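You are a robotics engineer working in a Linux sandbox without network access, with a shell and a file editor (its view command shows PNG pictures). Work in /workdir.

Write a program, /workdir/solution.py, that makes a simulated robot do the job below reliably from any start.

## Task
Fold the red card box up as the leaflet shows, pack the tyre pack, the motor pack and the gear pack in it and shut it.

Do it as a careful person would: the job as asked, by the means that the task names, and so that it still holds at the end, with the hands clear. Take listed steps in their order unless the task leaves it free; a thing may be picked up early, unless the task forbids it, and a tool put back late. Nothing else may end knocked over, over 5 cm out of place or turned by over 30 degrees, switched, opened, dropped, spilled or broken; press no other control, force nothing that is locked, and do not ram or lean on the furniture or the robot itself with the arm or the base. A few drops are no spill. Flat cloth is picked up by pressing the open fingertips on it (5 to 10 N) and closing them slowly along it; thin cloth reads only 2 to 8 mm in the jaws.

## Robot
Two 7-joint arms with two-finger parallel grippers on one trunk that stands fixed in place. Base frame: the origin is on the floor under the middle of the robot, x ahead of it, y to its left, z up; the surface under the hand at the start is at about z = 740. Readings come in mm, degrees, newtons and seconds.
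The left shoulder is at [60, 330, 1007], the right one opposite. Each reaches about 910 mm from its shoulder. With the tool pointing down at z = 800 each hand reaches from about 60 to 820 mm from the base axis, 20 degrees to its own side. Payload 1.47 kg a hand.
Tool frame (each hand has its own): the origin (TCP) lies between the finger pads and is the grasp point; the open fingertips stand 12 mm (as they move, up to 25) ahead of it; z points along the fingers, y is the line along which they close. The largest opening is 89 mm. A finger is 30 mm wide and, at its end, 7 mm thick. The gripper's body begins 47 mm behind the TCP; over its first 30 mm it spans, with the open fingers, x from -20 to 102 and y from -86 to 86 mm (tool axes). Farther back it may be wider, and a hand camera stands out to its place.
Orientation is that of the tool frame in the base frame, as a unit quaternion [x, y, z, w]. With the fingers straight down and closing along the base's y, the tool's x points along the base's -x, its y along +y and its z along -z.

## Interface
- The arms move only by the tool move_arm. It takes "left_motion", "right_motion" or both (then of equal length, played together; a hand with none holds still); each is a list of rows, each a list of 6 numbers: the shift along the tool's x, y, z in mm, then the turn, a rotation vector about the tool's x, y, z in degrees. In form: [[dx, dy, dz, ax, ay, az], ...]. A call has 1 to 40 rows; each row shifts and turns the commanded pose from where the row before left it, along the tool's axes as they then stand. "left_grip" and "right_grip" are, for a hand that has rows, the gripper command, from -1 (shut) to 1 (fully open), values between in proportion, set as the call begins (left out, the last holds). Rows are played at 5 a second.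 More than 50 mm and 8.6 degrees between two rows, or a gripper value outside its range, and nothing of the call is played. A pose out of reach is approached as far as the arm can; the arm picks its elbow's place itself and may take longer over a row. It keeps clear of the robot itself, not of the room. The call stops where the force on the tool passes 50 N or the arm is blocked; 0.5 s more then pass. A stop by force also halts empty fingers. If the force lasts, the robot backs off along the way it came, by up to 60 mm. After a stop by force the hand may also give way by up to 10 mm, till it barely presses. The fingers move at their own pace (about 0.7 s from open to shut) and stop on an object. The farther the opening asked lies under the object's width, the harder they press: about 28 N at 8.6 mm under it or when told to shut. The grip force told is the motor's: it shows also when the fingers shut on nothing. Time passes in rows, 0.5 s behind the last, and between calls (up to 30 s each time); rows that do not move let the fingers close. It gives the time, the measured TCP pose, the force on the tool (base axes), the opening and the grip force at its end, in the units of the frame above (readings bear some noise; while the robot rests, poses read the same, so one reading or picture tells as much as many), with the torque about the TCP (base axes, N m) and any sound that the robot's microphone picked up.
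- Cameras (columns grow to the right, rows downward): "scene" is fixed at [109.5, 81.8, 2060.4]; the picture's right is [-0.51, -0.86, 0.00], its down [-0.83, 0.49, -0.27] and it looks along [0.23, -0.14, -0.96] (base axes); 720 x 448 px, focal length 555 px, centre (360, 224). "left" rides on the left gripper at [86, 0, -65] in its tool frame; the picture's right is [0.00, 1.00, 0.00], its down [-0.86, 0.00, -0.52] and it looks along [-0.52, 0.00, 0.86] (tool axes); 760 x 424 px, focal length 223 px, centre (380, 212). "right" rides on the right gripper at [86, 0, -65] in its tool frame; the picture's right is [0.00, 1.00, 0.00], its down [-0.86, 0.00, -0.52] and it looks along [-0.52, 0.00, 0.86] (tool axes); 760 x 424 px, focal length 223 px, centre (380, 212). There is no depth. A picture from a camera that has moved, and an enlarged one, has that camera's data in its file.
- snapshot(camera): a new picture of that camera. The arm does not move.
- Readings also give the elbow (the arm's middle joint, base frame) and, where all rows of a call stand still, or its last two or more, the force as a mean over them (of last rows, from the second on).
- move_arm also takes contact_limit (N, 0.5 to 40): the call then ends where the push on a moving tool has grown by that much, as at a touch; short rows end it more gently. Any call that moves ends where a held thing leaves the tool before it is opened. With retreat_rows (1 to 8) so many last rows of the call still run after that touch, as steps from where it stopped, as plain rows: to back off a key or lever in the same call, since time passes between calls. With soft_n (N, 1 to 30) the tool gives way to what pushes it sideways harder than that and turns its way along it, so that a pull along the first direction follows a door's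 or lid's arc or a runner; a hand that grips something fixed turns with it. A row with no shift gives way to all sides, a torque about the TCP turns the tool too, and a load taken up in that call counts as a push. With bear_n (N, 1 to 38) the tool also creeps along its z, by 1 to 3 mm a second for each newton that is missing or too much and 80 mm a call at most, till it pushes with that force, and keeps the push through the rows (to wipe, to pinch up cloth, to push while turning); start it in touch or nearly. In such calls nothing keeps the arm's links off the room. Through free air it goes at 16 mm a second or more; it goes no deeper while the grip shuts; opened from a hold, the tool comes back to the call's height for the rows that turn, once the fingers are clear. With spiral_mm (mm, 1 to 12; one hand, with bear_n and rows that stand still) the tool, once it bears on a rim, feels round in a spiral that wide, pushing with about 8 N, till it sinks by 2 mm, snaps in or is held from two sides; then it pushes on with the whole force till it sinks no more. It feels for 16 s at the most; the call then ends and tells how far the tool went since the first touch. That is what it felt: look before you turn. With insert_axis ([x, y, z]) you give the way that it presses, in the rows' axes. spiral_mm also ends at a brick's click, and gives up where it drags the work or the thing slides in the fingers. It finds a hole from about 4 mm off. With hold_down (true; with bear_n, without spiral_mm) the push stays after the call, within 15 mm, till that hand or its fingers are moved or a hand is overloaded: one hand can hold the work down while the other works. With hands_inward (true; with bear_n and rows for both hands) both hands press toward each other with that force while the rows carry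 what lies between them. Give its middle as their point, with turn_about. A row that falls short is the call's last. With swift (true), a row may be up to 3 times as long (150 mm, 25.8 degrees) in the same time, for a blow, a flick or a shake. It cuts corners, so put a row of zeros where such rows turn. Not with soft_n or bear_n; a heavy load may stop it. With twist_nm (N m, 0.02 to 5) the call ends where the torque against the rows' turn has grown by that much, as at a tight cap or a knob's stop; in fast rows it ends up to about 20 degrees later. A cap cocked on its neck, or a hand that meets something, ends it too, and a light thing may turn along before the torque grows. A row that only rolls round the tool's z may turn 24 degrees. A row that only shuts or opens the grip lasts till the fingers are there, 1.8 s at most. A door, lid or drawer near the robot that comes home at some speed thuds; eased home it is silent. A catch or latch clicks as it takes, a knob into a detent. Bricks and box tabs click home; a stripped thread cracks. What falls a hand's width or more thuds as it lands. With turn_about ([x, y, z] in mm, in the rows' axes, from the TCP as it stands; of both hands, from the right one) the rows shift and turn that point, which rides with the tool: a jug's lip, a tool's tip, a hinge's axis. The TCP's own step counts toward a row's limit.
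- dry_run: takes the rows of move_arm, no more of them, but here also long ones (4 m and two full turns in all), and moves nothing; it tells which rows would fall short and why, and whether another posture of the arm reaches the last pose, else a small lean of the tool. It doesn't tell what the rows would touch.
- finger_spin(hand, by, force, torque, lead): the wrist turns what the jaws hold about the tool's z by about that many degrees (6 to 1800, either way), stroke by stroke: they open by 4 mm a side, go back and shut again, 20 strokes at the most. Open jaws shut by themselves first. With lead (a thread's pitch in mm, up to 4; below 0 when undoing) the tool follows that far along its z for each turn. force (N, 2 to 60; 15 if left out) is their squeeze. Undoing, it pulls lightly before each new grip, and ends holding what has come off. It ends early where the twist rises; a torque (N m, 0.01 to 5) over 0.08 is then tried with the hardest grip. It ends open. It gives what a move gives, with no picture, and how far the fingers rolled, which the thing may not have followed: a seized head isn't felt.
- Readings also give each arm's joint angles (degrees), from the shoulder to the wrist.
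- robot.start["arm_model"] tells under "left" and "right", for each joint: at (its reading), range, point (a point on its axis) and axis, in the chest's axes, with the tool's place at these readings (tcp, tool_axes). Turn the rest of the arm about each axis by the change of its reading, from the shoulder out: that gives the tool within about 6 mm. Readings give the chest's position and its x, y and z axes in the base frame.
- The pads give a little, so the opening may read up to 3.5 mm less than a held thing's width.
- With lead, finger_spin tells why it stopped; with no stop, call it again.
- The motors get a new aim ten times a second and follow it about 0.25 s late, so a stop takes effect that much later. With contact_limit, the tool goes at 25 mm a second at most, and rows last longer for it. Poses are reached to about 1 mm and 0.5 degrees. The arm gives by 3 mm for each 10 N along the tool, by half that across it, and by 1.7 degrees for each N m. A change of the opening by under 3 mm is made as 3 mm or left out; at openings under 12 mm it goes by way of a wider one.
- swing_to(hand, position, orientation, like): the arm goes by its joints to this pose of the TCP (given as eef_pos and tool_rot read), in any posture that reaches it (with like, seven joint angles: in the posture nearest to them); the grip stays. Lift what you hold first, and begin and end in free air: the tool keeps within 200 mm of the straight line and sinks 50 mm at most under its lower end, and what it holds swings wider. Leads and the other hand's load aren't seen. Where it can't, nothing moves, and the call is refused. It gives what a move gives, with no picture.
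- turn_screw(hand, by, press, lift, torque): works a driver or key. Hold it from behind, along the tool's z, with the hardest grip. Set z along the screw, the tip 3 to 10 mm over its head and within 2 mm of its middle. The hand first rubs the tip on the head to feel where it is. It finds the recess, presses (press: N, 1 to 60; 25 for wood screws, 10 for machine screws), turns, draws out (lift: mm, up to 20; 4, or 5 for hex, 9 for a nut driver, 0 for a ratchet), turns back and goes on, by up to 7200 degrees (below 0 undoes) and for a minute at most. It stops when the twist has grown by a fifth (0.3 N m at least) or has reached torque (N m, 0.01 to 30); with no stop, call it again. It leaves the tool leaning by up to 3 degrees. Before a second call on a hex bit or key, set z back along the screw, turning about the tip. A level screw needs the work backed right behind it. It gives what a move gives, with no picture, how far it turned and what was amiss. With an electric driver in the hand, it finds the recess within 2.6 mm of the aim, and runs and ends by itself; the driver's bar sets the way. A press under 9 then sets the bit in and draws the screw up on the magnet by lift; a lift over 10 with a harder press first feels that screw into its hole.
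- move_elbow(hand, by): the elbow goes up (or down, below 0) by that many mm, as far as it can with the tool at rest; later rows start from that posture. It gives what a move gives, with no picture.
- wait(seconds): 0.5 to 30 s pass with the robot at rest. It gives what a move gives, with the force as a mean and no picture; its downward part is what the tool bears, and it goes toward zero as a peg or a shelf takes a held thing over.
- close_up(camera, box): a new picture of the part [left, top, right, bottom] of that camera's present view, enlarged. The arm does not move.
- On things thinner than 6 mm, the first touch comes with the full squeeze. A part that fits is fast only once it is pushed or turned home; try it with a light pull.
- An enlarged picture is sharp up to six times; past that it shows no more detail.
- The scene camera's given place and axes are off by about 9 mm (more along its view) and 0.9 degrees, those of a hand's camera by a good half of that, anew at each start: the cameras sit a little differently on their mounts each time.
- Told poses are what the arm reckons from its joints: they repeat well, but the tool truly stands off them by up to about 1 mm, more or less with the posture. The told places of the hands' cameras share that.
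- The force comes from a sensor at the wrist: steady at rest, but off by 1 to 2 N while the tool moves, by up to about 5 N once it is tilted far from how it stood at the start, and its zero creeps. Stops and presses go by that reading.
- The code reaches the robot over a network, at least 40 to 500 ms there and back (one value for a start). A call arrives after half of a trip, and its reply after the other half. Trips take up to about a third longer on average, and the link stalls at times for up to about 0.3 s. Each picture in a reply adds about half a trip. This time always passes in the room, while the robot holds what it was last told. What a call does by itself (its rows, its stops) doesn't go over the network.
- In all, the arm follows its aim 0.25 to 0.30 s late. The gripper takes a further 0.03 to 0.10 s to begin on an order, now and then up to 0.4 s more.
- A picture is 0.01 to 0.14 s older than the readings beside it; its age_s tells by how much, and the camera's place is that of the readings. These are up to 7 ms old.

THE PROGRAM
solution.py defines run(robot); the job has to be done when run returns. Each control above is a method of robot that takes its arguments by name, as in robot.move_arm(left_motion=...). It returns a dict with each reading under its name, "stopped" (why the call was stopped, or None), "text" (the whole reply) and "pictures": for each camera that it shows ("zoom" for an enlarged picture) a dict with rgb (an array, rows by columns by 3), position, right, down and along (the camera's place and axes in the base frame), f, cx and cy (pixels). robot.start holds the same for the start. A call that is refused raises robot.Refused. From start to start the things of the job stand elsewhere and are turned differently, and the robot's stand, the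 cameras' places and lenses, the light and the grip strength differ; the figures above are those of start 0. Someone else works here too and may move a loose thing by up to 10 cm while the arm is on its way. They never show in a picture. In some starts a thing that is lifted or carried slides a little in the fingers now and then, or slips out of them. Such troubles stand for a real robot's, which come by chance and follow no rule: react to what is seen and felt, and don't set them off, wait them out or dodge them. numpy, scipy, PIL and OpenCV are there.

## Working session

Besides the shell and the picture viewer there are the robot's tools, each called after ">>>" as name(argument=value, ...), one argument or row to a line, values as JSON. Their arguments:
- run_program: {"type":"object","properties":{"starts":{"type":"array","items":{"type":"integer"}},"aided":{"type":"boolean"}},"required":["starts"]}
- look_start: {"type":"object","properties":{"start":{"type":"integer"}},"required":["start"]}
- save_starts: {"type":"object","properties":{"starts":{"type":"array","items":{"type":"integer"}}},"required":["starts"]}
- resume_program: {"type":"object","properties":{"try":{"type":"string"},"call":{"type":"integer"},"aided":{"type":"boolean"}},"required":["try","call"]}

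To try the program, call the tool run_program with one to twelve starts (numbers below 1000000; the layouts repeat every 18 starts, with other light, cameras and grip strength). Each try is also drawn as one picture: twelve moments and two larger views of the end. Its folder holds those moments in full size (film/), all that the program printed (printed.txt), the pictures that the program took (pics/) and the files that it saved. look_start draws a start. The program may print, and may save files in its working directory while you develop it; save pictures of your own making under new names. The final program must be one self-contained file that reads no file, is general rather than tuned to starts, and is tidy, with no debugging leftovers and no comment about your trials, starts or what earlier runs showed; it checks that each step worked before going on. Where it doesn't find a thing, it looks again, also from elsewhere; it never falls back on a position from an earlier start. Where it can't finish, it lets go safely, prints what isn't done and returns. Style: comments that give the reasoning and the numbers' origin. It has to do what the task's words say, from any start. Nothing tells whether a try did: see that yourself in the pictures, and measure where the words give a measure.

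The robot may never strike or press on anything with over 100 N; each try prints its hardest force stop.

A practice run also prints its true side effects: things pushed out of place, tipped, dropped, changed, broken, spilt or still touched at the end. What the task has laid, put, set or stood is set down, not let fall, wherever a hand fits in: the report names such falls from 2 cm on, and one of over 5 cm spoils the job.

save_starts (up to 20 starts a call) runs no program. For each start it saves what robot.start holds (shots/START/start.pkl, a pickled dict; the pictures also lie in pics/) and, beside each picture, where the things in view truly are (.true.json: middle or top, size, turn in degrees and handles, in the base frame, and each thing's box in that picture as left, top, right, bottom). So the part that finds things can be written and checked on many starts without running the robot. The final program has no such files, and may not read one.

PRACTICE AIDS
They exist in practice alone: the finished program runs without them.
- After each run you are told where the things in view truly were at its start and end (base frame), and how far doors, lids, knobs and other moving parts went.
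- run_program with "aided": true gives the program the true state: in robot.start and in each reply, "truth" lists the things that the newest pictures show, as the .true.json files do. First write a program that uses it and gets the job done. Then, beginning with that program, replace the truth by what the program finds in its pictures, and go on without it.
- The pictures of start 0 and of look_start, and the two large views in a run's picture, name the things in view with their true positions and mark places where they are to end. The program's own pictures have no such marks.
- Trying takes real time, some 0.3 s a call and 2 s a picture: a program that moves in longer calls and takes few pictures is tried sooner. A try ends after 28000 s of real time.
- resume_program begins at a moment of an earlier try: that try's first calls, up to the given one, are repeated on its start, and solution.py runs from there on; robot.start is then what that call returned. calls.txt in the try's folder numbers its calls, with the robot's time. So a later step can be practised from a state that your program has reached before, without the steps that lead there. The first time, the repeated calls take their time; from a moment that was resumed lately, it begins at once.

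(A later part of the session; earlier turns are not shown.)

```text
truly, at the start (base frame, mm): red card box middle [350.0, 23.0, 741.0], turned -51.0 degrees; tyre pack middle [430.0, -174.0, 751.0], turned -137.0 degrees; red card box inside top [351.0, 24.0, 743.0], turned -51.0 degrees; motor pack middle [514.0, 294.0, 752.0], turned 91.0 degrees; gear pack middle [280.0, 208.0, 750.0], turned -172.0 degrees; red card box right side middle [416.0, -60.0, 741.0], turned to 0.0 degrees (shut 90.0, open 0.0); red card box right back ear middle [480.0, -9.0, 741.0], turned to 0.0 degrees (shut 90.0, open 0.0); red card box right front ear middle [351.0, -113.0, 741.0], turned to -0.0 degrees (shut 90.0, open 0.0); red card box left lid wing middle [416.0, 200.0, 741.0], turned to 0.0 degrees (shut 90.0, open 0.0); red card box left back ear middle [347.0, 158.0, 741.0], turned to 0.0 degrees (shut 90.0, open 0.0); red card box lid middle [474.0, 123.0, 741.0], turned to -0.0 degrees (shut 90.0, open 0.0); red card box right lid wing middle [537.0, 48.0, 741.0], turned to 0.0 degrees (shut 90.0, open 0.0); red card box lid flap middle [531.0, 168.0, 741.0], turned to 0.0 degrees (shut 90.0, open 0.0); red card box back wall middle [414.0, 75.0, 741.0], turned to -0.0 degrees (shut 90.0, open 0.0); red card box front wall middle [285.0, -28.0, 741.0], turned to -0.0 degrees (shut 90.0, open 0.0); red card box wall top middle [267.0, -43.0, 741.0], turned to -0.0 degrees (shut 90.0, open 0.0)
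truly, at the end (base frame, mm): red card box middle [374.0, 0.0, 741.0], turned -90.0 degrees; tyre pack middle [376.0, -44.0, 754.0], turned -180.0 degrees; red card box inside top [376.0, 0.0, 743.0], turned -90.0 degrees; motor pack middle [376.0, 5.0, 755.0], turned -180.0 degrees; gear pack middle [376.0, 49.0, 753.0], turned 179.0 degrees; scrap tray middle [420.0, 400.0, 751.0], turned -93.0 degrees; red card box left side middle [373.0, 87.0, 762.0], turned to 89.0 degrees (shut 90.0, open 0.0); red card box right side middle [374.0, -86.0, 762.0], turned to 90.0 degrees (shut 90.0, open 0.0); red card box left lid wing middle [378.0, 81.0, 768.0], turned to 96.0 degrees (shut 90.0, open 0.0); red card box right lid wing middle [379.0, -80.0, 768.0], turned to 96.0 degrees (shut 90.0, open 0.0); red card box left back ear middle [432.0, 64.0, 762.0], turned to 89.2 degrees (shut 90.0, open 0.0); red card box right back ear middle [433.0, -63.0, 762.0], turned to 89.3 degrees (shut 90.0, open 0.0); leaflet middle [649.0, 605.0, 873.0], turned -90.0 degrees
truly, parts that move: red card box right side turns from 90 (shut) to 0 (open) degrees: 0 at the start, 0 to 146.3 on the way, 90 at the end; red card box right back ear turns from 90 (shut) to 0 (open) degrees: 0 at the start, -27.9 to 145.4 on the way, 89.3 at the end; red card box right front ear turns from 90 (shut) to 0 (open) degrees: -0 at the start, -27.9 to 144.4 on the way, 89.5 at the end; red card box left lid wing turns from 90 (shut) to 0 (open) degrees: 0 at the start, 0 to 162.3 on the way, 96 at the end; red card box left back ear turns from 90 (shut) to 0 (open) degrees: 0 at the start, -37.9 to 145.1 on the way, 89.2 at the end; red card box lid turns from 90 (shut) to 0 (open) degrees: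 -0 at the start, -0.1 to 92.9 on the way, 92.9 at the end; red card box right lid wing turns from 90 (shut) to 0 (open) degrees: 0 at the start, 0 to 161.9 on the way, 96 at the end; red card box lid flap turns from 90 (shut) to 0 (open) degrees: 0 at the start, 0 to 101.5 on the way, 86.4 at the end
setting the tyre pack aside: the fingers missed it
setting the tyre pack aside: it is not where it was

start 67009: the program ran to its end; ended at 1120 s after 512 calls; force stops 0; side effects: none; picture: runs/072_start67009/film.png
truly, at the start (base frame, mm): red card box middle [382.0, 40.0, 741.0], turned -109.0 degrees; tyre pack middle [414.0, -232.0, 751.0], turned 48.0 degrees; red card box inside top [384.0, 39.0, 743.0], turned -109.0 degrees; motor pack middle [486.0, 281.0, 752.0], turned -145.0 degrees; gear pack middle [557.0, 237.0, 750.0], turned 17.0 degrees; red card box right lid wing middle [505.0, -104.0, 741.0], turned to 0.0 degrees (shut 90.0, open 0.0); red card box right back ear middle [426.0, -88.0, 741.0], turned to 0.0 degrees (shut 90.0, open 0.0); red card box lid middle [533.0, -11.0, 741.0], turned to -0.0 degrees (shut 90.0, open 0.0); red card box back wall middle [460.0, 13.0, 741.0], turned to -0.0 degrees (shut 90.0, open 0.0); red card box lid flap middle [602.0, -34.0, 741.0], turned to 0.0 degrees (shut 90.0, open 0.0); red card box right side middle [348.0, -62.0, 741.0], turned to 0.0 degrees (shut 90.0, open 0.0); red card box left lid wing middle [567.0, 80.0, 741.0], turned to 0.0 degrees (shut 90.0, open 0.0); scrap tray middle [470.0, 400.0, 751.0], turned -93.0 degrees; red card box left back ear middle [494.0, 115.0, 741.0], turned to 0.0 degrees (shut 90.0, open 0.0); red card box left side middle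 [416.0, 141.0, 741.0], turned to 0.0 degrees (shut 90.0, open 0.0); red card box right front ear middle [269.0, -35.0, 741.0], turned to -0.0 degrees (shut 90.0, open 0.0)
truly, at the end (base frame, mm): red card box middle [374.0, 1.0, 741.0], turned -90.0 degrees; tyre pack middle [374.0, -40.0, 754.0], turned 0.0 degrees; red card box inside top [376.0, 1.0, 743.0], turned -90.0 degrees; motor pack middle [374.0, 5.0, 755.0], turned 180.0 degrees; gear pack middle [374.0, 51.0, 753.0], turned -1.0 degrees; scrap tray middle [470.0, 400.0, 751.0], turned -93.0 degrees; drive gear middle [490.0, 578.0, 764.0], turned -84.0 degrees; gearbox cover middle [490.0, 605.0, 767.0], turned -90.0 degrees; red card box left side middle [375.0, 88.0, 762.0], turned to 90.5 degrees (shut 90.0, open 0.0); red card box left lid wing middle [379.0, 82.0, 768.0], turned to 95.4 degrees (shut 90.0, open 0.0); red card box right side middle [373.0, -85.0, 762.0], turned to 90.1 degrees (shut 90.0, open 0.0); red card box right lid wing middle [378.0, -79.0, 768.0], turned to 94.6 degrees (shut 90.0, open 0.0); red card box left back ear middle [433.0, 64.0, 762.0], turned to 89.3 degrees (shut 90.0, open 0.0); red card box right back ear middle [432.0, -62.0, 762.0], turned to 89.3 degrees (shut 90.0, open 0.0); red card box wall top middle [315.0, 2.0, 783.0], turned to 81.3 degrees (shut 90.0, open 0.0)
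truly, parts that move: red card box right lid wing turns from 90 (shut) to 0 (open) degrees: 0 at the start, 0 to 160.2 on the way, 94.6 at the end; red card box right back ear turns from 90 (shut) to 0 (open) degrees: 0 at the start, -34.3 to 145 on the way, 89.3 at the end; red card box lid turns from 90 (shut) to 0 (open) degrees: -0 at the start, -0.1 to 92.8 on the way, 92.8 at the end; red card box back wall turns from 90 (shut) to 0 (open) degrees: -0 at the start, -0.5 to 90.6 on the way, 86.9 at the end; red card box lid flap turns from 90 (shut) to 0 (open) degrees: 0 at the start, 0 to 100.4 on the way, 86.5 at the end; red card box right side turns from 90 (shut) to 0 (open) degrees: 0 at the start, 0 to 147.9 on the way, 90.1 at the end; red card box left lid wing turns from 90 (shut) to 0 (open) degrees: 0 at the start, 0 to 161.5 on the way, 95.4 at the end; red card box left back ear turns from 90 (shut) to 0 (open) degrees: 0 at the start, -43.7 to 145.5 on the way, 89.3 at the end
packing the gear pack: the fingers missed it

start 68010: the program ran to its end; ended at 1128 s after 510 calls; force stops 0; side effects: none; picture: runs/072_start68010/film.png
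truly, at the start (base frame, mm): red card box middle [503.0, 40.0, 741.0], turned -88.0 degrees; tyre pack middle [568.0, -180.0, 751.0], turned -24.0 degrees; red card box inside top [505.0, 40.0, 743.0], turned -88.0 degrees; motor pack middle [513.0, 220.0, 752.0], turned 177.0 degrees; gear pack middle [343.0, 244.0, 750.0], turned 146.0 degrees; red card box right front ear middle [423.0, -70.0, 741.0], turned to -0.0 degrees (shut 90.0, open 0.0); red card box right side middle [506.0, -67.0, 741.0], turned to 0.0 degrees (shut 90.0, open 0.0); red card box right back ear middle [588.0, -64.0, 741.0], turned to 0.0 degrees (shut 90.0, open 0.0); red card box front wall middle [421.0, 37.0, 741.0], turned to -0.0 degrees (shut 90.0, open 0.0); red card box wall top middle [397.0, 37.0, 741.0], turned to -0.0 degrees (shut 90.0, open 0.0); red card box inner wall middle [373.0, 36.0, 741.0], turned to 0.0 degrees (shut 90.0, open 0.0); red card box back wall middle [585.0, 43.0, 741.0], turned to -0.0 degrees (shut 90.0, open 0.0); red card box right lid wing middle [668.0, -51.0, 741.0], turned to 0.0 degrees (shut 90.0, open 0.0); red card box left front ear middle [415.0, 144.0, 741.0], turned to -0.0 degrees (shut 90.0, open 0.0); red card box left side middle [499.0, 147.0, 741.0], turned to 0.0 degrees (shut 90.0, open 0.0); red card box lid middle [662.0, 46.0, 741.0], turned to -0.0 degrees (shut 90.0, open 0.0)
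truly, at the end (base frame, mm): red card box middle [386.0, 1.0, 741.0], turned -90.0 degrees; tyre pack middle [387.0, -40.0, 754.0], turned -1.0 degrees; red card box inside top [388.0, 1.0, 743.0], turned -90.0 degrees; motor pack middle [387.0, 7.0, 755.0], turned 179.0 degrees; gear pack middle [387.0, 51.0, 753.0], turned -180.0 degrees; red card box left side middle [387.0, 88.0, 762.0], turned to 89.0 degrees (shut 90.0, open 0.0); red card box left lid wing middle [391.0, 82.0, 768.0], turned to 93.8 degrees (shut 90.0, open 0.0); red card box right side middle [386.0, -85.0, 762.0], turned to 90.1 degrees (shut 90.0, open 0.0); red card box right lid wing middle [390.0, -79.0, 768.0], turned to 96.0 degrees (shut 90.0, open 0.0); red card box left back ear middle [445.0, 64.0, 762.0], turned to 89.2 degrees (shut 90.0, open 0.0); red card box right back ear middle [444.0, -62.0, 762.0], turned to 89.3 degrees (shut 90.0, open 0.0); red card box wall top middle [328.0, 1.0, 783.0], turned to 81.2 degrees (shut 90.0, open 0.0)
truly, parts that move: red card box right front ear turns from 90 (shut) to 0 (open) degrees: -0 at the start, -32.5 to 144.9 on the way, 89.5 at the end; red card box right side turns from 90 (shut) to 0 (open) degrees: 0 at the start, 0 to 147.5 on the way, 90.1 at the end; red card box right back ear turns from 90 (shut) to 0 (open) degrees: 0 at the start, -32.4 to 145.3 on the way, 89.3 at the end; red card box front wall turns from 90 (shut) to 0 (open) degrees: -0 at the start, -0 to 90.8 on the way, 89.3 at the end; red card box wall top turns from 90 (shut) to 0 (open) degrees: -0 at the start, -0 to 98.6 on the way, 81.2 at the end; red card box inner wall turns from 90 (shut) to 0 (open) degrees: 0 at the start, 0 to 109.2 on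 the way, 97.7 at the end; red card box back wall turns from 90 (shut) to 0 (open) degrees: -0 at the start, -0.5 to 90.6 on the way, 86.9 at the end; red card box right lid wing turns from 90 (shut) to 0 (open) degrees: 0 at the start, 0 to 162.2 on the way, 96 at the end

start 69011: the program ran to its end; ended at 1048 s after 508 calls; force stops 0; side effects: none; picture: runs/072_start69011/film.png
truly, at the start (base frame, mm): red card box middle [405.0, -90.0, 741.0], turned -115.0 degrees; tyre pack middle [376.0, -281.0, 751.0], turned -95.0 degrees; red card box inside top [407.0, -90.0, 743.0], turned -115.0 degrees; motor pack middle [420.0, 146.0, 752.0], turned -23.0 degrees; gear pack middle [509.0, 209.0, 750.0], turned 57.0 degrees; red card box right back ear middle [434.0, -221.0, 741.0], turned to 0.0 degrees (shut 90.0, open 0.0); red card box right side middle [360.0, -187.0, 741.0], turned to 0.0 degrees (shut 90.0, open 0.0); red card box left front ear middle [374.0, 43.0, 741.0], turned to -0.0 degrees (shut 90.0, open 0.0); red card box left side middle [450.0, 8.0, 741.0], turned to 0.0 degrees (shut 90.0, open 0.0); red card box right lid wing middle [511.0, -246.0, 741.0], turned to 0.0 degrees (shut 90.0, open 0.0); red card box back wall middle [480.0, -124.0, 741.0], turned to -0.0 degrees (shut 90.0, open 0.0); red card box right front ear middle [284.0, -151.0, 741.0], turned to -0.0 degrees (shut 90.0, open 0.0); red card box lid middle [550.0, -156.0, 741.0], turned to -0.0 degrees (shut 90.0, open 0.0); red card box left back ear middle [524.0, -27.0, 741.0], turned to 0.0 degrees (shut 90.0, open 0.0); red card box front wall middle [330.0, -55.0, 741.0], turned to -0.0 degrees (shut 90.0, open 0.0); red card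 box wall top middle [309.0, -45.0, 741.0], turned to -0.0 degrees (shut 90.0, open 0.0)
truly, at the end (base frame, mm): red card box middle [374.0, 3.0, 741.0], turned -91.0 degrees; tyre pack middle [375.0, -41.0, 754.0], turned 180.0 degrees; red card box inside top [375.0, 3.0, 743.0], turned -91.0 degrees; motor pack middle [376.0, 7.0, 755.0], turned -1.0 degrees; gear pack middle [376.0, 49.0, 753.0], turned -1.0 degrees; red thumb nut middle [440.0, 487.0, 791.0], turned -90.0 degrees; scrap tray middle [420.0, 350.0, 751.0], turned -93.0 degrees; red card box left side middle [375.0, 90.0, 762.0], turned to 89.0 degrees (shut 90.0, open 0.0); red card box left lid wing middle [379.0, 83.0, 768.0], turned to 95.4 degrees (shut 90.0, open 0.0); red card box right side middle [373.0, -84.0, 762.0], turned to 90.2 degrees (shut 90.0, open 0.0); red card box right lid wing middle [377.0, -78.0, 768.0], turned to 94.1 degrees (shut 90.0, open 0.0); leaflet middle [648.0, 555.0, 873.0], turned -90.0 degrees; red card box left back ear middle [433.0, 66.0, 762.0], turned to 89.2 degrees (shut 90.0, open 0.0); red card box right back ear middle [432.0, -61.0, 762.0], turned to 89.3 degrees (shut 90.0, open 0.0); red card box wall top middle [315.0, 3.0, 783.0], turned to 81.5 degrees (shut 90.0, open 0.0); red card box lid middle [381.0, 3.0, 783.0], turned to 92.8 degrees (shut 90.0, open 0.0)
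truly, parts that move: red card box right back ear turns from 90 (shut) to 0 (open) degrees: 0 at the start, -42.2 to 145.1 on the way, 89.3 at the end; red card box right side turns from 90 (shut) to 0 (open) degrees: 0 at the start, -0.1 to 149.8 on the way, 90.2 at the end; red card box left front ear turns from 90 (shut) to 0 (open) degrees: -0 at the start, -32.9 to 144.3 on the way, 89.5 at the end; red card box left side turns from 90 (shut) to 0 (open) degrees: 0 at the start, 0 to 147.6 on the way, 89 at the end; red card box right lid wing turns from 90 (shut) to 0 (open) degrees: 0 at the start, 0 to 158.9 on the way, 94.1 at the end; red card box back wall turns from 90 (shut) to 0 (open) degrees: -0 at the start, -0.5 to 90.6 on the way, 86.9 at the end; red card box right front ear turns from 90 (shut) to 0 (open) degrees: -0 at the start, -42.2 to 145.2 on the way, 89.5 at the end; red card box lid turns from 90 (shut) to 0 (open) degrees: -0 at the start, -0.1 to 92.8 on the way, 92.8 at the end

start 70012: the program ran to its end; ended at 1130 s after 522 calls; force stops 0; side effects: none; picture: runs/072_start70012/film.png
truly, at the start (base frame, mm): red card box middle [389.0, 39.0, 741.0], turned -103.0 degrees; tyre pack middle [330.0, -156.0, 751.0], turned 8.0 degrees; red card box inside top [391.0, 39.0, 743.0], turned -103.0 degrees; motor pack middle [408.0, 244.0, 752.0], turned 59.0 degrees; gear pack middle [531.0, 231.0, 750.0], turned 157.0 degrees; red card box right back ear middle [444.0, -83.0, 741.0], turned to 0.0 degrees (shut 90.0, open 0.0); red card box right lid wing middle [524.0, -92.0, 741.0], turned to 0.0 degrees (shut 90.0, open 0.0); red card box right side middle [365.0, -65.0, 741.0], turned to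 0.0 degrees (shut 90.0, open 0.0); red card box left side middle [413.0, 144.0, 741.0], turned to 0.0 degrees (shut 90.0, open 0.0); red card box left front ear middle [332.0, 163.0, 741.0], turned to -0.0 degrees (shut 90.0, open 0.0); red card box back wall middle [469.0, 21.0, 741.0], turned to -0.0 degrees (shut 90.0, open 0.0); red card box lid middle [544.0, 3.0, 741.0], turned to -0.0 degrees (shut 90.0, open 0.0); red card box right front ear middle [283.0, -46.0, 741.0], turned to -0.0 degrees (shut 90.0, open 0.0); scrap tray middle [420.0, 400.0, 751.0], turned -93.0 degrees; red card box left back ear middle [493.0, 125.0, 741.0], turned to 0.0 degrees (shut 90.0, open 0.0); red card box lid flap middle [615.0, -13.0, 741.0], turned to 0.0 degrees (shut 90.0, open 0.0)
truly, at the end (base frame, mm): red card box middle [373.0, 0.0, 741.0], turned -90.0 degrees; tyre pack middle [374.0, -44.0, 754.0], turned 0.0 degrees; red card box inside top [375.0, 0.0, 743.0], turned -90.0 degrees; motor pack middle [373.0, 3.0, 755.0], turned 0.0 degrees; gear pack middle [375.0, 48.0, 753.0], turned 180.0 degrees; scrap tray middle [420.0, 400.0, 751.0], turned -93.0 degrees; gearbox cover middle [440.0, 605.0, 767.0], turned -90.0 degrees; red card box left side middle [374.0, 87.0, 762.0], turned to 89.0 degrees (shut 90.0, open 0.0); red card box right side middle [373.0, -86.0, 762.0], turned to 90.1 degrees (shut 90.0, open 0.0); red card box left lid wing middle [378.0, 81.0, 768.0], turned to 95.2 degrees (shut 90.0, open 0.0); red card box right lid wing middle [377.0, -80.0, 768.0], turned to 94.7 degrees (shut 90.0, open 0.0); red card box left back ear middle [432.0, 64.0, 762.0], turned to 89.2 degrees (shut 90.0, open 0.0); red card box right back ear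 middle [431.0, -63.0, 762.0], turned to 89.3 degrees (shut 90.0, open 0.0); leaflet middle [648.0, 605.0, 873.0], turned -90.0 degrees
truly, parts that move: red card box right back ear turns from 90 (shut) to 0 (open) degrees: 0 at the start, -35.1 to 145 on the way, 89.3 at the end; red card box right lid wing turns from 90 (shut) to 0 (open) degrees: 0 at the start, 0 to 160 on the way, 94.7 at the end; red card box right side turns from 90 (shut) to 0 (open) degrees: 0 at the start, 0 to 148.1 on the way, 90.1 at the end; red card box left side turns from 90 (shut) to 0 (open) degrees: 0 at the start, -0.1 to 150.1 on the way, 89 at the end; red card box left front ear turns from 90 (shut) to 0 (open) degrees: -0 at the start, -43.7 to 144.4 on the way, 89.5 at the end; red card box back wall turns from 90 (shut) to 0 (open) degrees: -0 at the start, -0.5 to 90.6 on the way, 86.9 at the end; red card box lid turns from 90 (shut) to 0 (open) degrees: -0 at the start, -0.1 to 92.7 on the way, 92.7 at the end; red card box right front ear turns from 90 (shut) to 0 (open) degrees: -0 at the start, -35.2 to 145.1 on the way, 89.5 at the end

start 71013: the program ran to its end; ended at 1221 s after 527 calls; force stops 0; side effects: none; picture: runs/072_start71013/film.png
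truly, at the start (base frame, mm): red card box middle [477.0, 2.0, 741.0], turned -108.0 degrees; tyre pack middle [437.0, -171.0, 751.0], turned -48.0 degrees; red card box inside top [478.0, 1.0, 743.0], turned -108.0 degrees; motor pack middle [554.0, 227.0, 752.0], turned 178.0 degrees; gear pack middle [640.0, 161.0, 750.0], turned 169.0 degrees; red card box right side middle [443.0, -100.0, 741.0], turned to 0.0 degrees (shut 90.0, open 0.0); red card box left front ear middle [431.0, 130.0, 741.0], turned to -0.0 degrees (shut 90.0, open 0.0); red card box right back ear middle [520.0, -125.0, 741.0], turned to 0.0 degrees (shut 90.0, open 0.0); red card box right front ear middle [363.0, -73.0, 741.0], turned to -0.0 degrees (shut 90.0, open 0.0); red card box left side middle [511.0, 104.0, 741.0], turned to 0.0 degrees (shut 90.0, open 0.0); red card box right lid wing middle [599.0, -141.0, 741.0], turned to 0.0 degrees (shut 90.0, open 0.0); scrap tray middle [570.0, 400.0, 751.0], turned -93.0 degrees; red card box back wall middle [555.0, -24.0, 741.0], turned to -0.0 degrees (shut 90.0, open 0.0); red card box front wall middle [399.0, 28.0, 741.0], turned to -0.0 degrees (shut 90.0, open 0.0); red card box left back ear middle [588.0, 78.0, 741.0], turned to 0.0 degrees (shut 90.0, open 0.0); red card box wall top middle [376.0, 35.0, 741.0], turned to -0.0 degrees (shut 90.0, open 0.0)
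truly, at the end (base frame, mm): red card box middle [434.0, 4.0, 741.0], turned -90.0 degrees; tyre pack middle [435.0, -38.0, 754.0], turned -1.0 degrees; red card box inside top [436.0, 4.0, 743.0], turned -90.0 degrees; motor pack middle [434.0, 10.0, 755.0], turned 179.0 degrees; gear pack middle [438.0, 52.0, 753.0], turned 179.0 degrees; scrap tray middle [570.0, 400.0, 751.0], turned -93.0 degrees; red thumb nut middle [590.0, 537.0, 791.0], turned -90.0 degrees; red card box left side middle [435.0, 91.0, 762.0], turned to 89.0 degrees (shut 90.0, open 0.0); red card box left lid wing middle [439.0, 84.0, 768.0], turned to 97.9 degrees (shut 90.0, open 0.0); red card box right side middle [433.0, -83.0, 762.0], turned to 89.9 degrees (shut 90.0, open 0.0); red card box right lid wing middle [438.0, -76.0, 768.0], turned to 96.8 degrees (shut 90.0, open 0.0); drive gear middle [590.0, 578.0, 764.0], turned -84.0 degrees; gearbox cover middle [590.0, 605.0, 767.0], turned -90.0 degrees; red card box left back ear middle [493.0, 67.0, 762.0], turned to 89.2 degrees (shut 90.0, open 0.0); red card box right back ear middle [492.0, -60.0, 762.0], turned to 89.3 degrees (shut 90.0, open 0.0); red card box wall top middle [375.0, 4.0, 783.0], turned to 81.5 degrees (shut 90.0, open 0.0)
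truly, parts that move: red card box right side turns from 90 (shut) to 0 (open) degrees: 0 at the start, 0 to 147.8 on the way, 89.9 at the end; red card box left front ear turns from 90 (shut) to 0 (open) degrees: -0 at the start, -40.2 to 143.7 on the way, 89.5 at the end; red card box right back ear turns from 90 (shut) to 0 (open) degrees: 0 at the start, -33.9 to 144.7 on the way, 89.3 at the end; red card box right front ear turns from 90 (shut) to 0 (open) degrees: -0 at the start, -33.9 to 145.2 on the way, 89.5 at the end; red card box left side turns from 90 (shut) to 0 (open) degrees: 0 at the start, 0 to 149.3 on the way, 89 at the end; red card box right lid wing turns from 90 (shut) to 0 (open) degrees: 0 at the start, 0 to 163 on the way, 96.8 at the end; red card box back wall turns from 90 (shut) to 0 (open) degrees: -0 at the start, -0.5 to 90.6 on the way, 86.9 at the end; red card box front wall turns from 90 (shut) to 0 (open) degrees: -0 at the start, -0 to 90.7 on the way, 89.3 at the end
```

>>> run_program(
  starts=[72014,73015,74016,75017,76018,77019],
)

```text
start 72014: the program ran to its end; ended at 1292 s after 520 calls; force stops 0; side effects: none; picture: runs/073_start72014/film.png
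truly, at the start (base frame, mm): red card box middle [496.0, 78.0, 741.0], turned 162.0 degrees; tyre pack middle [427.0, -243.0, 751.0], turned -99.0 degrees; red card box inside top [495.0, 77.0, 743.0], turned 162.0 degrees; motor pack middle [312.0, 118.0, 752.0], turned 168.0 degrees; gear pack middle [399.0, 260.0, 750.0], turned 99.0 degrees; red card box right front ear middle [420.0, 191.0, 741.0], turned to -0.0 degrees (shut 90.0, open 0.0); scrap tray middle [470.0, 400.0, 751.0], turned -93.0 degrees; red card box lid flap middle [424.0, -142.0, 741.0], turned to 0.0 degrees (shut 90.0, open 0.0); red card box inner wall middle [536.0, 202.0, 741.0], turned to 0.0 degrees (shut 90.0, open 0.0); red card box right lid wing middle [354.0, -46.0, 741.0], turned to 0.0 degrees (shut 90.0, open 0.0); red card box wall top middle [528.0, 179.0, 741.0], turned to -0.0 degrees (shut 90.0, open 0.0); red card box lid middle [447.0, -73.0, 741.0], turned to -0.0 degrees (shut 90.0, open 0.0); red card box front wall middle [521.0, 157.0, 741.0], turned to -0.0 degrees (shut 90.0, open 0.0); red card box right side middle [394.0, 111.0, 741.0], turned to 0.0 degrees (shut 90.0, open 0.0); red card box right back ear middle [369.0, 34.0, 741.0], turned to 0.0 degrees (shut 90.0, open 0.0); red card box back wall middle [470.0, 0.0, 741.0], turned to -0.0 degrees (shut 90.0, open 0.0)
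truly, at the end (base frame, mm): red card box middle [374.0, 3.0, 741.0], turned -90.0 degrees; tyre pack middle [375.0, -42.0, 754.0], turned -180.0 degrees; red card box inside top [375.0, 3.0, 743.0], turned -90.0 degrees; motor pack middle [376.0, 12.0, 755.0], turned 179.0 degrees; gear pack middle [376.0, 46.0, 753.0], turned 0.0 degrees; scrap tray middle [470.0, 400.0, 751.0], turned -93.0 degrees; red card box left side middle [374.0, 90.0, 762.0], turned to 89.0 degrees (shut 90.0, open 0.0); red card box left lid wing middle [379.0, 84.0, 768.0], turned to 94.6 degrees (shut 90.0, open 0.0); red card box right side middle [373.0, -83.0, 762.0], turned to 90.2 degrees (shut 90.0, open 0.0); red card box right lid wing middle [378.0, -78.0, 768.0], turned to 93.2 degrees (shut 90.0, open 0.0); red card box left back ear middle [433.0, 66.0, 762.0], turned to 89.2 degrees (shut 90.0, open 0.0); red card box right back ear middle [432.0, -60.0, 762.0], turned to 89.3 degrees (shut 90.0, open 0.0); red card box wall top middle [315.0, 4.0, 783.0], turned to 81.8 degrees (shut 90.0, open 0.0); red card box lid middle [381.0, 3.0, 783.0], turned to 92.8 degrees (shut 90.0, open 0.0)
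truly, parts that move: red card box right front ear turns from 90 (shut) to 0 (open) degrees: -0 at the start, -45.4 to 145.3 on the way, 89.5 at the end; red card box lid flap turns from 90 (shut) to 0 (open) degrees: 0 at the start, 0 to 100.6 on the way, 86.4 at the end; red card box inner wall turns from 90 (shut) to 0 (open) degrees: 0 at the start, 0 to 108.7 on the way, 97.1 at the end; red card box right lid wing turns from 90 (shut) to 0 (open) degrees: 0 at the start, 0 to 157.4 on the way, 93.2 at the end; red card box wall top turns from 90 (shut) to 0 (open) degrees: -0 at the start, -0 to 98.1 on the way, 81.8 at the end; red card box lid turns from 90 (shut) to 0 (open) degrees: -0 at the start, -0.3 to 92.8 on the way, 92.8 at the end; red card box front wall turns from 90 (shut) to 0 (open) degrees: -0 at the start, -0 to 90.7 on the way, 89.3 at the end; red card box right side turns from 90 (shut) to 0 (open) degrees: 0 at the start, 0 to 150.6 on the way, 90.2 at the end

start 73015: the program ran to its end; ended at 1229 s after 509 calls; force stops 0; side effects: none; picture: runs/073_start73015/film.png
truly, at the start (base frame, mm): red card box middle [462.0, 71.0, 741.0], turned -124.0 degrees; tyre pack middle [357.0, -141.0, 751.0], turned -137.0 degrees; red card box inside top [463.0, 70.0, 743.0], turned -124.0 degrees; motor pack middle [537.0, 322.0, 752.0], turned -60.0 degrees; gear pack middle [504.0, 233.0, 750.0], turned -33.0 degrees; red card box left front ear middle [451.0, 207.0, 741.0], turned to -0.0 degrees (shut 90.0, open 0.0); scrap tray middle [520.0, 450.0, 751.0], turned -93.0 degrees; red card box left side middle [521.0, 160.0, 741.0], turned to 0.0 degrees (shut 90.0, open 0.0); red card box right side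 middle [402.0, -18.0, 741.0], turned to 0.0 degrees (shut 90.0, open 0.0); red card box right back ear middle [470.0, -63.0, 741.0], turned to 0.0 degrees (shut 90.0, open 0.0); red card box right front ear middle [333.0, 28.0, 741.0], turned to -0.0 degrees (shut 90.0, open 0.0); red card box inner wall middle [354.0, 143.0, 741.0], turned to 0.0 degrees (shut 90.0, open 0.0); red card box wall top middle [373.0, 130.0, 741.0], turned to -0.0 degrees (shut 90.0, open 0.0); red card box front wall middle [393.0, 117.0, 741.0], turned to -0.0 degrees (shut 90.0, open 0.0); red card box right lid wing middle [543.0, -99.0, 741.0], turned to 0.0 degrees (shut 90.0, open 0.0); red card box back wall middle [530.0, 26.0, 741.0], turned to -0.0 degrees (shut 90.0, open 0.0)
truly, at the end (base frame, mm): red card box middle [386.0, 1.0, 741.0], turned -90.0 degrees; tyre pack middle [388.0, -39.0, 754.0], turned -180.0 degrees; red card box inside top [388.0, 1.0, 743.0], turned -90.0 degrees; motor pack middle [388.0, 7.0, 755.0], turned 0.0 degrees; gear pack middle [389.0, 49.0, 753.0], turned 0.0 degrees; scrap tray middle [520.0, 450.0, 751.0], turned -93.0 degrees; red thumb nut middle [540.0, 587.0, 791.0], turned -90.0 degrees; red card box left side middle [387.0, 88.0, 762.0], turned to 89.0 degrees (shut 90.0, open 0.0); red card box left lid wing middle [391.0, 82.0, 768.0], turned to 96.5 degrees (shut 90.0, open 0.0); red card box right side middle [386.0, -85.0, 762.0], turned to 90.2 degrees (shut 90.0, open 0.0); red card box right lid wing middle [391.0, -79.0, 768.0], turned to 96.8 degrees (shut 90.0, open 0.0); drive gear middle [540.0, 628.0, 764.0], turned -84.0 degrees; gearbox cover middle [540.0, 655.0, 767.0], turned -90.0 degrees; red card box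 left back ear middle [445.0, 65.0, 762.0], turned to 89.2 degrees (shut 90.0, open 0.0); red card box right back ear middle [445.0, -62.0, 762.0], turned to 89.3 degrees (shut 90.0, open 0.0); red card box wall top middle [328.0, 2.0, 783.0], turned to 81.6 degrees (shut 90.0, open 0.0)
truly, parts that move: red card box left front ear turns from 90 (shut) to 0 (open) degrees: -0 at the start, -37.7 to 145 on the way, 89.5 at the end; red card box left side turns from 90 (shut) to 0 (open) degrees: 0 at the start, 0 to 148.7 on the way, 89 at the end; red card box right side turns from 90 (shut) to 0 (open) degrees: 0 at the start, 0 to 149.6 on the way, 90.2 at the end; red card box right back ear turns from 90 (shut) to 0 (open) degrees: 0 at the start, -41.6 to 145.2 on the way, 89.3 at the end; red card box right front ear turns from 90 (shut) to 0 (open) degrees: -0 at the start, -41.7 to 145 on the way, 89.5 at the end; red card box inner wall turns from 90 (shut) to 0 (open) degrees: 0 at the start, 0 to 108.1 on the way, 97.3 at the end; red card box wall top turns from 90 (shut) to 0 (open) degrees: -0 at the start, -0 to 98.6 on the way, 81.6 at the end; red card box front wall turns from 90 (shut) to 0 (open) degrees: -0 at the start, -0 to 90.7 on the way, 89.3 at the end

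start 74016: the program ran to its end; ended at 1340 s after 558 calls; force stops 0; side effects: none; picture: runs/073_start74016/film.png
truly, at the start (base frame, mm): red card box middle [496.0, -70.0, 741.0], turned -57.0 degrees; tyre pack middle [473.0, -309.0, 751.0], turned -81.0 degrees; red card box inside top [497.0, -69.0, 743.0], turned -57.0 degrees; motor pack middle [499.0, 174.0, 752.0], turned -132.0 degrees; gear pack middle [355.0, 156.0, 750.0], turned 137.0 degrees; red card box left back ear middle [506.0, 65.0, 741.0], turned to 0.0 degrees (shut 90.0, open 0.0); red card box left side middle [437.0, 20.0, 741.0], turned to 0.0 degrees (shut 90.0, open 0.0); red card box left lid wing middle [579.0, 100.0, 741.0], turned to 0.0 degrees (shut 90.0, open 0.0); red card box left front ear middle [367.0, -25.0, 741.0], turned to -0.0 degrees (shut 90.0, open 0.0); red card box back wall middle [565.0, -25.0, 741.0], turned to -0.0 degrees (shut 90.0, open 0.0); scrap tray middle [520.0, 300.0, 751.0], turned -93.0 degrees; red card box lid middle [629.0, 17.0, 741.0], turned to -0.0 degrees (shut 90.0, open 0.0); red card box inner wall middle [387.0, -140.0, 741.0], turned to 0.0 degrees (shut 90.0, open 0.0); red card box right front ear middle [484.0, -205.0, 741.0], turned to -0.0 degrees (shut 90.0, open 0.0); red card box wall top middle [407.0, -127.0, 741.0], turned to -0.0 degrees (shut 90.0, open 0.0); red card box front wall middle [427.0, -114.0, 741.0], turned to -0.0 degrees (shut 90.0, open 0.0)
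truly, at the end (base frame, mm): red card box middle [381.0, 0.0, 741.0], turned -89.0 degrees; tyre pack middle [382.0, -43.0, 754.0], turned 2.0 degrees; red card box inside top [382.0, 0.0, 743.0], turned -89.0 degrees; motor pack middle [382.0, 4.0, 755.0], turned -178.0 degrees; gear pack middle [379.0, 49.0, 753.0], turned -178.0 degrees; scrap tray middle [520.0, 300.0, 751.0], turned -93.0 degrees; red card box left side middle [380.0, 87.0, 762.0], turned to 89.0 degrees (shut 90.0, open 0.0); red card box right side middle [381.0, -86.0, 762.0], turned to 90.4 degrees (shut 90.0, open 0.0); red card box left lid wing middle [384.0, 81.0, 768.0], turned to 96.5 degrees (shut 90.0, open 0.0); red card box right lid wing middle [386.0, -80.0, 768.0], turned to 96.9 degrees (shut 90.0, open 0.0); red card box left back ear middle [438.0, 65.0, 762.0], turned to 89.2 degrees (shut 90.0, open 0.0); red card box right back ear middle [440.0, -62.0, 762.0], turned to 89.3 degrees (shut 90.0, open 0.0)
truly, parts that move: red card box left back ear turns from 90 (shut) to 0 (open) degrees: 0 at the start, -34.4 to 144.3 on the way, 89.2 at the end; red card box left side turns from 90 (shut) to 0 (open) degrees: 0 at the start, 0 to 147.9 on the way, 89 at the end; red card box left lid wing turns from 90 (shut) to 0 (open) degrees: 0 at the start, 0 to 163 on the way, 96.5 at the end; red card box left front ear turns from 90 (shut) to 0 (open) degrees: -0 at the start, -34.4 to 145.4 on the way, 89.5 at the end; red card box back wall turns from 90 (shut) to 0 (open) degrees: -0 at the start, -0.5 to 90.6 on the way, 86.9 at the end; red card box lid turns from 90 (shut) to 0 (open) degrees: -0 at the start, -0.2 to 92.9 on the way, 92.9 at the end; red card box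 inner wall turns from 90 (shut) to 0 (open) degrees: 0 at the start, 0 to 109 on the way, 97.9 at the end; red card box right front ear turns from 90 (shut) to 0 (open) degrees: -0 at the start, -26.3 to 144.3 on the way, 89.5 at the end

start 75017: the program ran to its end; ended at 1296 s after 515 calls; force stops 0; side effects: none; picture: runs/073_start75017/film.png
truly, at the start (base frame, mm): red card box middle [460.0, 82.0, 741.0], turned -90.0 degrees; tyre pack middle [387.0, -100.0, 751.0], turned 141.0 degrees; red card box inside top [462.0, 82.0, 743.0], turned -90.0 degrees; motor pack middle [476.0, 269.0, 752.0], turned -117.0 degrees; gear pack middle [412.0, 325.0, 750.0], turned 105.0 degrees; red card box right side middle [460.0, -25.0, 741.0], turned to 0.0 degrees (shut 90.0, open 0.0); red card box right back ear middle [541.0, -25.0, 741.0], turned to 0.0 degrees (shut 90.0, open 0.0); red card box right front ear middle [376.0, -24.0, 741.0], turned to -0.0 degrees (shut 90.0, open 0.0); red card box back wall middle [543.0, 82.0, 741.0], turned to -0.0 degrees (shut 90.0, open 0.0); red card box front wall middle [378.0, 83.0, 741.0], turned to -0.0 degrees (shut 90.0, open 0.0); red card box wall top middle [354.0, 83.0, 741.0], turned to -0.0 degrees (shut 90.0, open 0.0); red card box right lid wing middle [622.0, -16.0, 741.0], turned to 0.0 degrees (shut 90.0, open 0.0); red card box inner wall middle [331.0, 83.0, 741.0], turned to 0.0 degrees (shut 90.0, open 0.0); red card box lid middle [620.0, 81.0, 741.0], turned to -0.0 degrees (shut 90.0, open 0.0); red card box left front ear middle [377.0, 190.0, 741.0], turned to -0.0 degrees (shut 90.0, open 0.0); red card box left side middle [461.0, 189.0, 741.0], turned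 to 0.0 degrees (shut 90.0, open 0.0)
truly, at the end (base frame, mm): red card box middle [386.0, 2.0, 741.0], turned -90.0 degrees; tyre pack middle [388.0, -42.0, 754.0], turned 180.0 degrees; red card box inside top [388.0, 2.0, 743.0], turned -90.0 degrees; motor pack middle [387.0, 7.0, 755.0], turned -180.0 degrees; gear pack middle [388.0, 50.0, 753.0], turned 180.0 degrees; scrap tray middle [520.0, 450.0, 751.0], turned -93.0 degrees; red thumb nut middle [540.0, 587.0, 791.0], turned -90.0 degrees; red card box left side middle [386.0, 88.0, 762.0], turned to 89.0 degrees (shut 90.0, open 0.0); red card box left lid wing middle [391.0, 82.0, 768.0], turned to 95.0 degrees (shut 90.0, open 0.0); red card box right side middle [386.0, -85.0, 762.0], turned to 90.0 degrees (shut 90.0, open 0.0); red card box right lid wing middle [390.0, -79.0, 768.0], turned to 95.7 degrees (shut 90.0, open 0.0); red card box left back ear middle [444.0, 65.0, 762.0], turned to 89.2 degrees (shut 90.0, open 0.0); red card box right back ear middle [444.0, -62.0, 762.0], turned to 89.3 degrees (shut 90.0, open 0.0); red card box wall top middle [327.0, 2.0, 783.0], turned to 81.6 degrees (shut 90.0, open 0.0)
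truly, parts that move: red card box right side turns from 90 (shut) to 0 (open) degrees: 0 at the start, 0 to 146.4 on the way, 90 at the end; red card box right back ear turns from 90 (shut) to 0 (open) degrees: 0 at the start, -27.9 to 144.7 on the way, 89.3 at the end; red card box right front ear turns from 90 (shut) to 0 (open) degrees: -0 at the start, -27.9 to 145.2 on the way, 89.5 at the end; red card box back wall turns from 90 (shut) to 0 (open) degrees: -0 at the start, -0.5 to 90.6 on the way, 86.9 at the end; red card box front wall turns from 90 (shut) to 0 (open) degrees: -0 at the start, -0 to 90.7 on the way, 89.4 at the end; red card box wall top turns from 90 (shut) to 0 (open) degrees: -0 at the start, -0 to 98.6 on the way, 81.6 at the end; red card box right lid wing turns from 90 (shut) to 0 (open) degrees: 0 at the start, 0 to 161.4 on the way, 95.7 at the end; red card box inner wall turns from 90 (shut) to 0 (open) degrees: 0 at the start, 0 to 108.6 on the way, 97.7 at the end

start 76018: the program ran to its end; ended at 1182 s after 519 calls; force stops 0; side effects: none; picture: runs/073_start76018/film.png
truly, at the start (base frame, mm): red card box middle [382.0, 140.0, 741.0], turned -131.0 degrees; tyre pack middle [283.0, -54.0, 751.0], turned 31.0 degrees; red card box inside top [384.0, 139.0, 743.0], turned -131.0 degrees; motor pack middle [515.0, 348.0, 752.0], turned 86.0 degrees; gear pack middle [575.0, 270.0, 750.0], turned -158.0 degrees; red card box lid middle [502.0, 35.0, 741.0], turned to -0.0 degrees (shut 90.0, open 0.0); red thumb nut middle [440.0, 587.0, 791.0], turned -90.0 degrees; red card box back wall middle [444.0, 86.0, 741.0], turned to -0.0 degrees (shut 90.0, open 0.0); red card box right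 lid wing middle [439.0, -40.0, 741.0], turned to 0.0 degrees (shut 90.0, open 0.0); red card box right back ear middle [373.0, 6.0, 741.0], turned to 0.0 degrees (shut 90.0, open 0.0); red card box lid flap middle [556.0, -14.0, 741.0], turned to 0.0 degrees (shut 90.0, open 0.0); red card box left lid wing middle [568.0, 106.0, 741.0], turned to 0.0 degrees (shut 90.0, open 0.0); scrap tray middle [420.0, 450.0, 751.0], turned -93.0 degrees; red card box left back ear middle [514.0, 166.0, 741.0], turned to 0.0 degrees (shut 90.0, open 0.0); red card box right side middle [311.0, 60.0, 741.0], turned to 0.0 degrees (shut 90.0, open 0.0); drive gear middle [440.0, 628.0, 764.0], turned -84.0 degrees
truly, at the end (base frame, mm): red card box middle [360.0, -11.0, 741.0], turned -89.0 degrees; tyre pack middle [362.0, -54.0, 754.0], turned -2.0 degrees; red card box inside top [362.0, -11.0, 743.0], turned -89.0 degrees; motor pack middle [361.0, -3.0, 755.0], turned -179.0 degrees; gear pack middle [360.0, 39.0, 753.0], turned -180.0 degrees; scrap tray middle [420.0, 450.0, 751.0], turned -93.0 degrees; red thumb nut middle [440.0, 587.0, 791.0], turned -90.0 degrees; drive gear middle [440.0, 628.0, 764.0], turned -84.0 degrees; gearbox cover middle [440.0, 655.0, 767.0], turned -90.0 degrees; red card box right side middle [361.0, -97.0, 762.0], turned to 89.9 degrees (shut 90.0, open 0.0); red card box right lid wing middle [365.0, -91.0, 768.0], turned to 95.2 degrees (shut 90.0, open 0.0); red card box left side middle [359.0, 76.0, 762.0], turned to 89.5 degrees (shut 90.0, open 0.0); red card box left lid wing middle [363.0, 70.0, 768.0], turned to 94.0 degrees (shut 90.0, open 0.0); red card box right back ear middle [419.0, -73.0, 762.0], turned to 89.3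 degrees (shut 90.0, open 0.0); red card box left back ear middle [418.0, 53.0, 762.0], turned to 89.3 degrees (shut 90.0, open 0.0); red card box lid middle [367.0, -11.0, 783.0], turned to 92.8 degrees (shut 90.0, open 0.0)
truly, parts that move: red card box lid turns from 90 (shut) to 0 (open) degrees: -0 at the start, -0.1 to 92.8 on the way, 92.8 at the end; red card box back wall turns from 90 (shut) to 0 (open) degrees: -0 at the start, -0.5 to 90.6 on the way, 86.9 at the end; red card box right lid wing turns from 90 (shut) to 0 (open) degrees: 0 at the start, 0 to 160.8 on the way, 95.2 at the end; red card box right back ear turns from 90 (shut) to 0 (open) degrees: 0 at the start, -28.5 to 144.8 on the way, 89.3 at the end; red card box lid flap turns from 90 (shut) to 0 (open) degrees: 0 at the start, 0 to 102.7 on the way, 86.4 at the end; red card box left lid wing turns from 90 (shut) to 0 (open) degrees: 0 at the start, 0 to 158.8 on the way, 94 at the end; red card box left back ear turns from 90 (shut) to 0 (open) degrees: 0 at the start, -42.6 to 144.8 on the way, 89.3 at the end; red card box right side turns from 90 (shut) to 0 (open) degrees: 0 at the start, 0 to 146.6 on the way, 89.9 at the end
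setting the tyre pack aside: the fingers missed it
setting the tyre pack aside: it is not where it was

start 77019: the program ran to its end; ended at 1132 s after 525 calls; force stops 0; side effects: none; picture: runs/073_start77019/film.png
truly, at the start (base frame, mm): red card box middle [429.0, 132.0, 741.0], turned -100.0 degrees; tyre pack middle [466.0, -50.0, 751.0], turned 159.0 degrees; red card box inside top [430.0, 131.0, 743.0], turned -100.0 degrees; motor pack middle [707.0, 341.0, 752.0], turned 97.0 degrees; gear pack middle [558.0, 382.0, 750.0], turned -94.0 degrees; red card box right back ear middle [490.0, 12.0, 741.0], turned to 0.0 degrees (shut 90.0, open 0.0); red card box right side middle [410.0, 26.0, 741.0], turned to 0.0 degrees (shut 90.0, open 0.0); red card box right lid wing middle [571.0, 8.0, 741.0], turned to 0.0 degrees (shut 90.0, open 0.0); red card box right front ear middle [327.0, 41.0, 741.0], turned to -0.0 degrees (shut 90.0, open 0.0); red card box back wall middle [510.0, 117.0, 741.0], turned to -0.0 degrees (shut 90.0, open 0.0); red card box left front ear middle [365.0, 252.0, 741.0], turned to -0.0 degrees (shut 90.0, open 0.0); red card box left side middle [447.0, 237.0, 741.0], turned to 0.0 degrees (shut 90.0, open 0.0); red card box lid middle [585.0, 104.0, 741.0], turned to -0.0 degrees (shut 90.0, open 0.0); red card box front wall middle [348.0, 146.0, 741.0], turned to -0.0 degrees (shut 90.0, open 0.0); red card box left back ear middle [528.0, 223.0, 741.0], turned to 0.0 degrees (shut 90.0, open 0.0); scrap tray middle [520.0, 500.0, 751.0], turned -93.0 degrees
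truly, at the end (base frame, mm): red card box middle [377.0, -2.0, 741.0], turned -90.0 degrees; tyre pack middle [377.0, -41.0, 754.0], turned 180.0 degrees; red card box inside top [379.0, -2.0, 743.0], turned -90.0 degrees; motor pack middle [378.0, 5.0, 755.0], turned 180.0 degrees; gear pack middle [378.0, 44.0, 753.0], turned -180.0 degrees; scrap tray middle [520.0, 500.0, 751.0], turned -93.0 degrees; red card box right side middle [377.0, -88.0, 762.0], turned to 90.3 degrees (shut 90.0, open 0.0); red card box right lid wing middle [382.0, -82.0, 768.0], turned to 95.6 degrees (shut 90.0, open 0.0); red card box left side middle [377.0, 85.0, 762.0], turned to 90.2 degrees (shut 90.0, open 0.0); red card box left lid wing middle [382.0, 79.0, 768.0], turned to 95.6 degrees (shut 90.0, open 0.0); red card box right back ear middle [435.0, -65.0, 762.0], turned to 89.3 degrees (shut 90.0, open 0.0); red card box left back ear middle [436.0, 61.0, 762.0], turned to 89.3 degrees (shut 90.0, open 0.0); red card box wall top middle [319.0, -2.0, 783.0], turned to 81.2 degrees (shut 90.0, open 0.0)
truly, parts that move: red card box right back ear turns from 90 (shut) to 0 (open) degrees: 0 at the start, -40.3 to 145.5 on the way, 89.3 at the end; red card box right side turns from 90 (shut) to 0 (open) degrees: 0 at the start, 0 to 149.3 on the way, 90.3 at the end; red card box right lid wing turns from 90 (shut) to 0 (open) degrees: 0 at the start, 0 to 161.4 on the way, 95.6 at the end; red card box right front ear turns from 90 (shut) to 0 (open) degrees: -0 at the start, -40.3 to 144.9 on the way, 89.5 at the end; red card box back wall turns from 90 (shut) to 0 (open) degrees: -0 at the start, -0.4 to 90.6 on the way, 86.9 at the end; red card box left front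 ear turns from 90 (shut) to 0 (open) degrees: -0 at the start, -44 to 144.5 on the way, 89.5 at the end; red card box left side turns from 90 (shut) to 0 (open) degrees: 0 at the start, -0.1 to 150.2 on the way, 90.2 at the end; red card box lid turns from 90 (shut) to 0 (open) degrees: -0 at the start, -0.1 to 92.8 on the way, 92.8 at the end
setting the tyre pack aside: the fingers missed it
setting the tyre pack aside: it is not where it was
```

```bash
cd /workdir; md5sum solution.py; ls -d runs/072_* runs/073_*; ls runs/$(ls runs | grep '^072_' | head -1); ls runs/$(ls runs | grep '^072_' | head -1)/film; cat mont.py
```

```text
30fa7db7bc0fc2d6c5e959f4cbe27fe4  solution.py
runs/072_start60002
runs/072_start61003
runs/072_start62004
runs/072_start63005
runs/072_start64006
runs/072_start65007
runs/072_start66008
runs/072_start67009
runs/072_start68010
runs/072_start69011
runs/072_start70012
runs/072_start71013
runs/073_start72014
runs/073_start73015
runs/073_start74016
runs/073_start75017
runs/073_start76018
runs/073_start77019
calls.txt
film
film.png
pics
printed.txt
solution.py
00_0s.png
01_49s.png
02_95s.png
03_143s.png
04_201s.png
05_287s.png
06_418s.png
07_586s.png
08_806s.png
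09_943s.png
10_1102s.png
11_1240s.png
import sys
from PIL import Image, ImageDraw
def mont(files,out,cols=2,scale=1.0,label=True):
    ims=[Image.open(f).convert('RGB') for f in files]
    ims=[i.resize((int(i.width*scale),int(i.height*scale)),Image.LANCZOS) for i in ims]
    w=max(i.width for i in ims);h=max(i.height for i in ims)
    rows=(len(ims)+cols-1)//cols
    W=Image.new('RGB',(w*cols,h*rows))
    for k,i in enumerate(ims):
        if label: ImageDraw.Draw(i).text((3,3),files[k].split('/')[-1][:-4],fill=(255,255,0),stroke_width=1,stroke_fill=(0,0,0))
        W.paste(i,((k%cols)*w,(k//cols)*h))
    W.save(out)
if __name__=='__main__':
    mont(sys.argv[4:],sys.argv[1],int(sys.argv[2]),float(sys.argv[3]))
```

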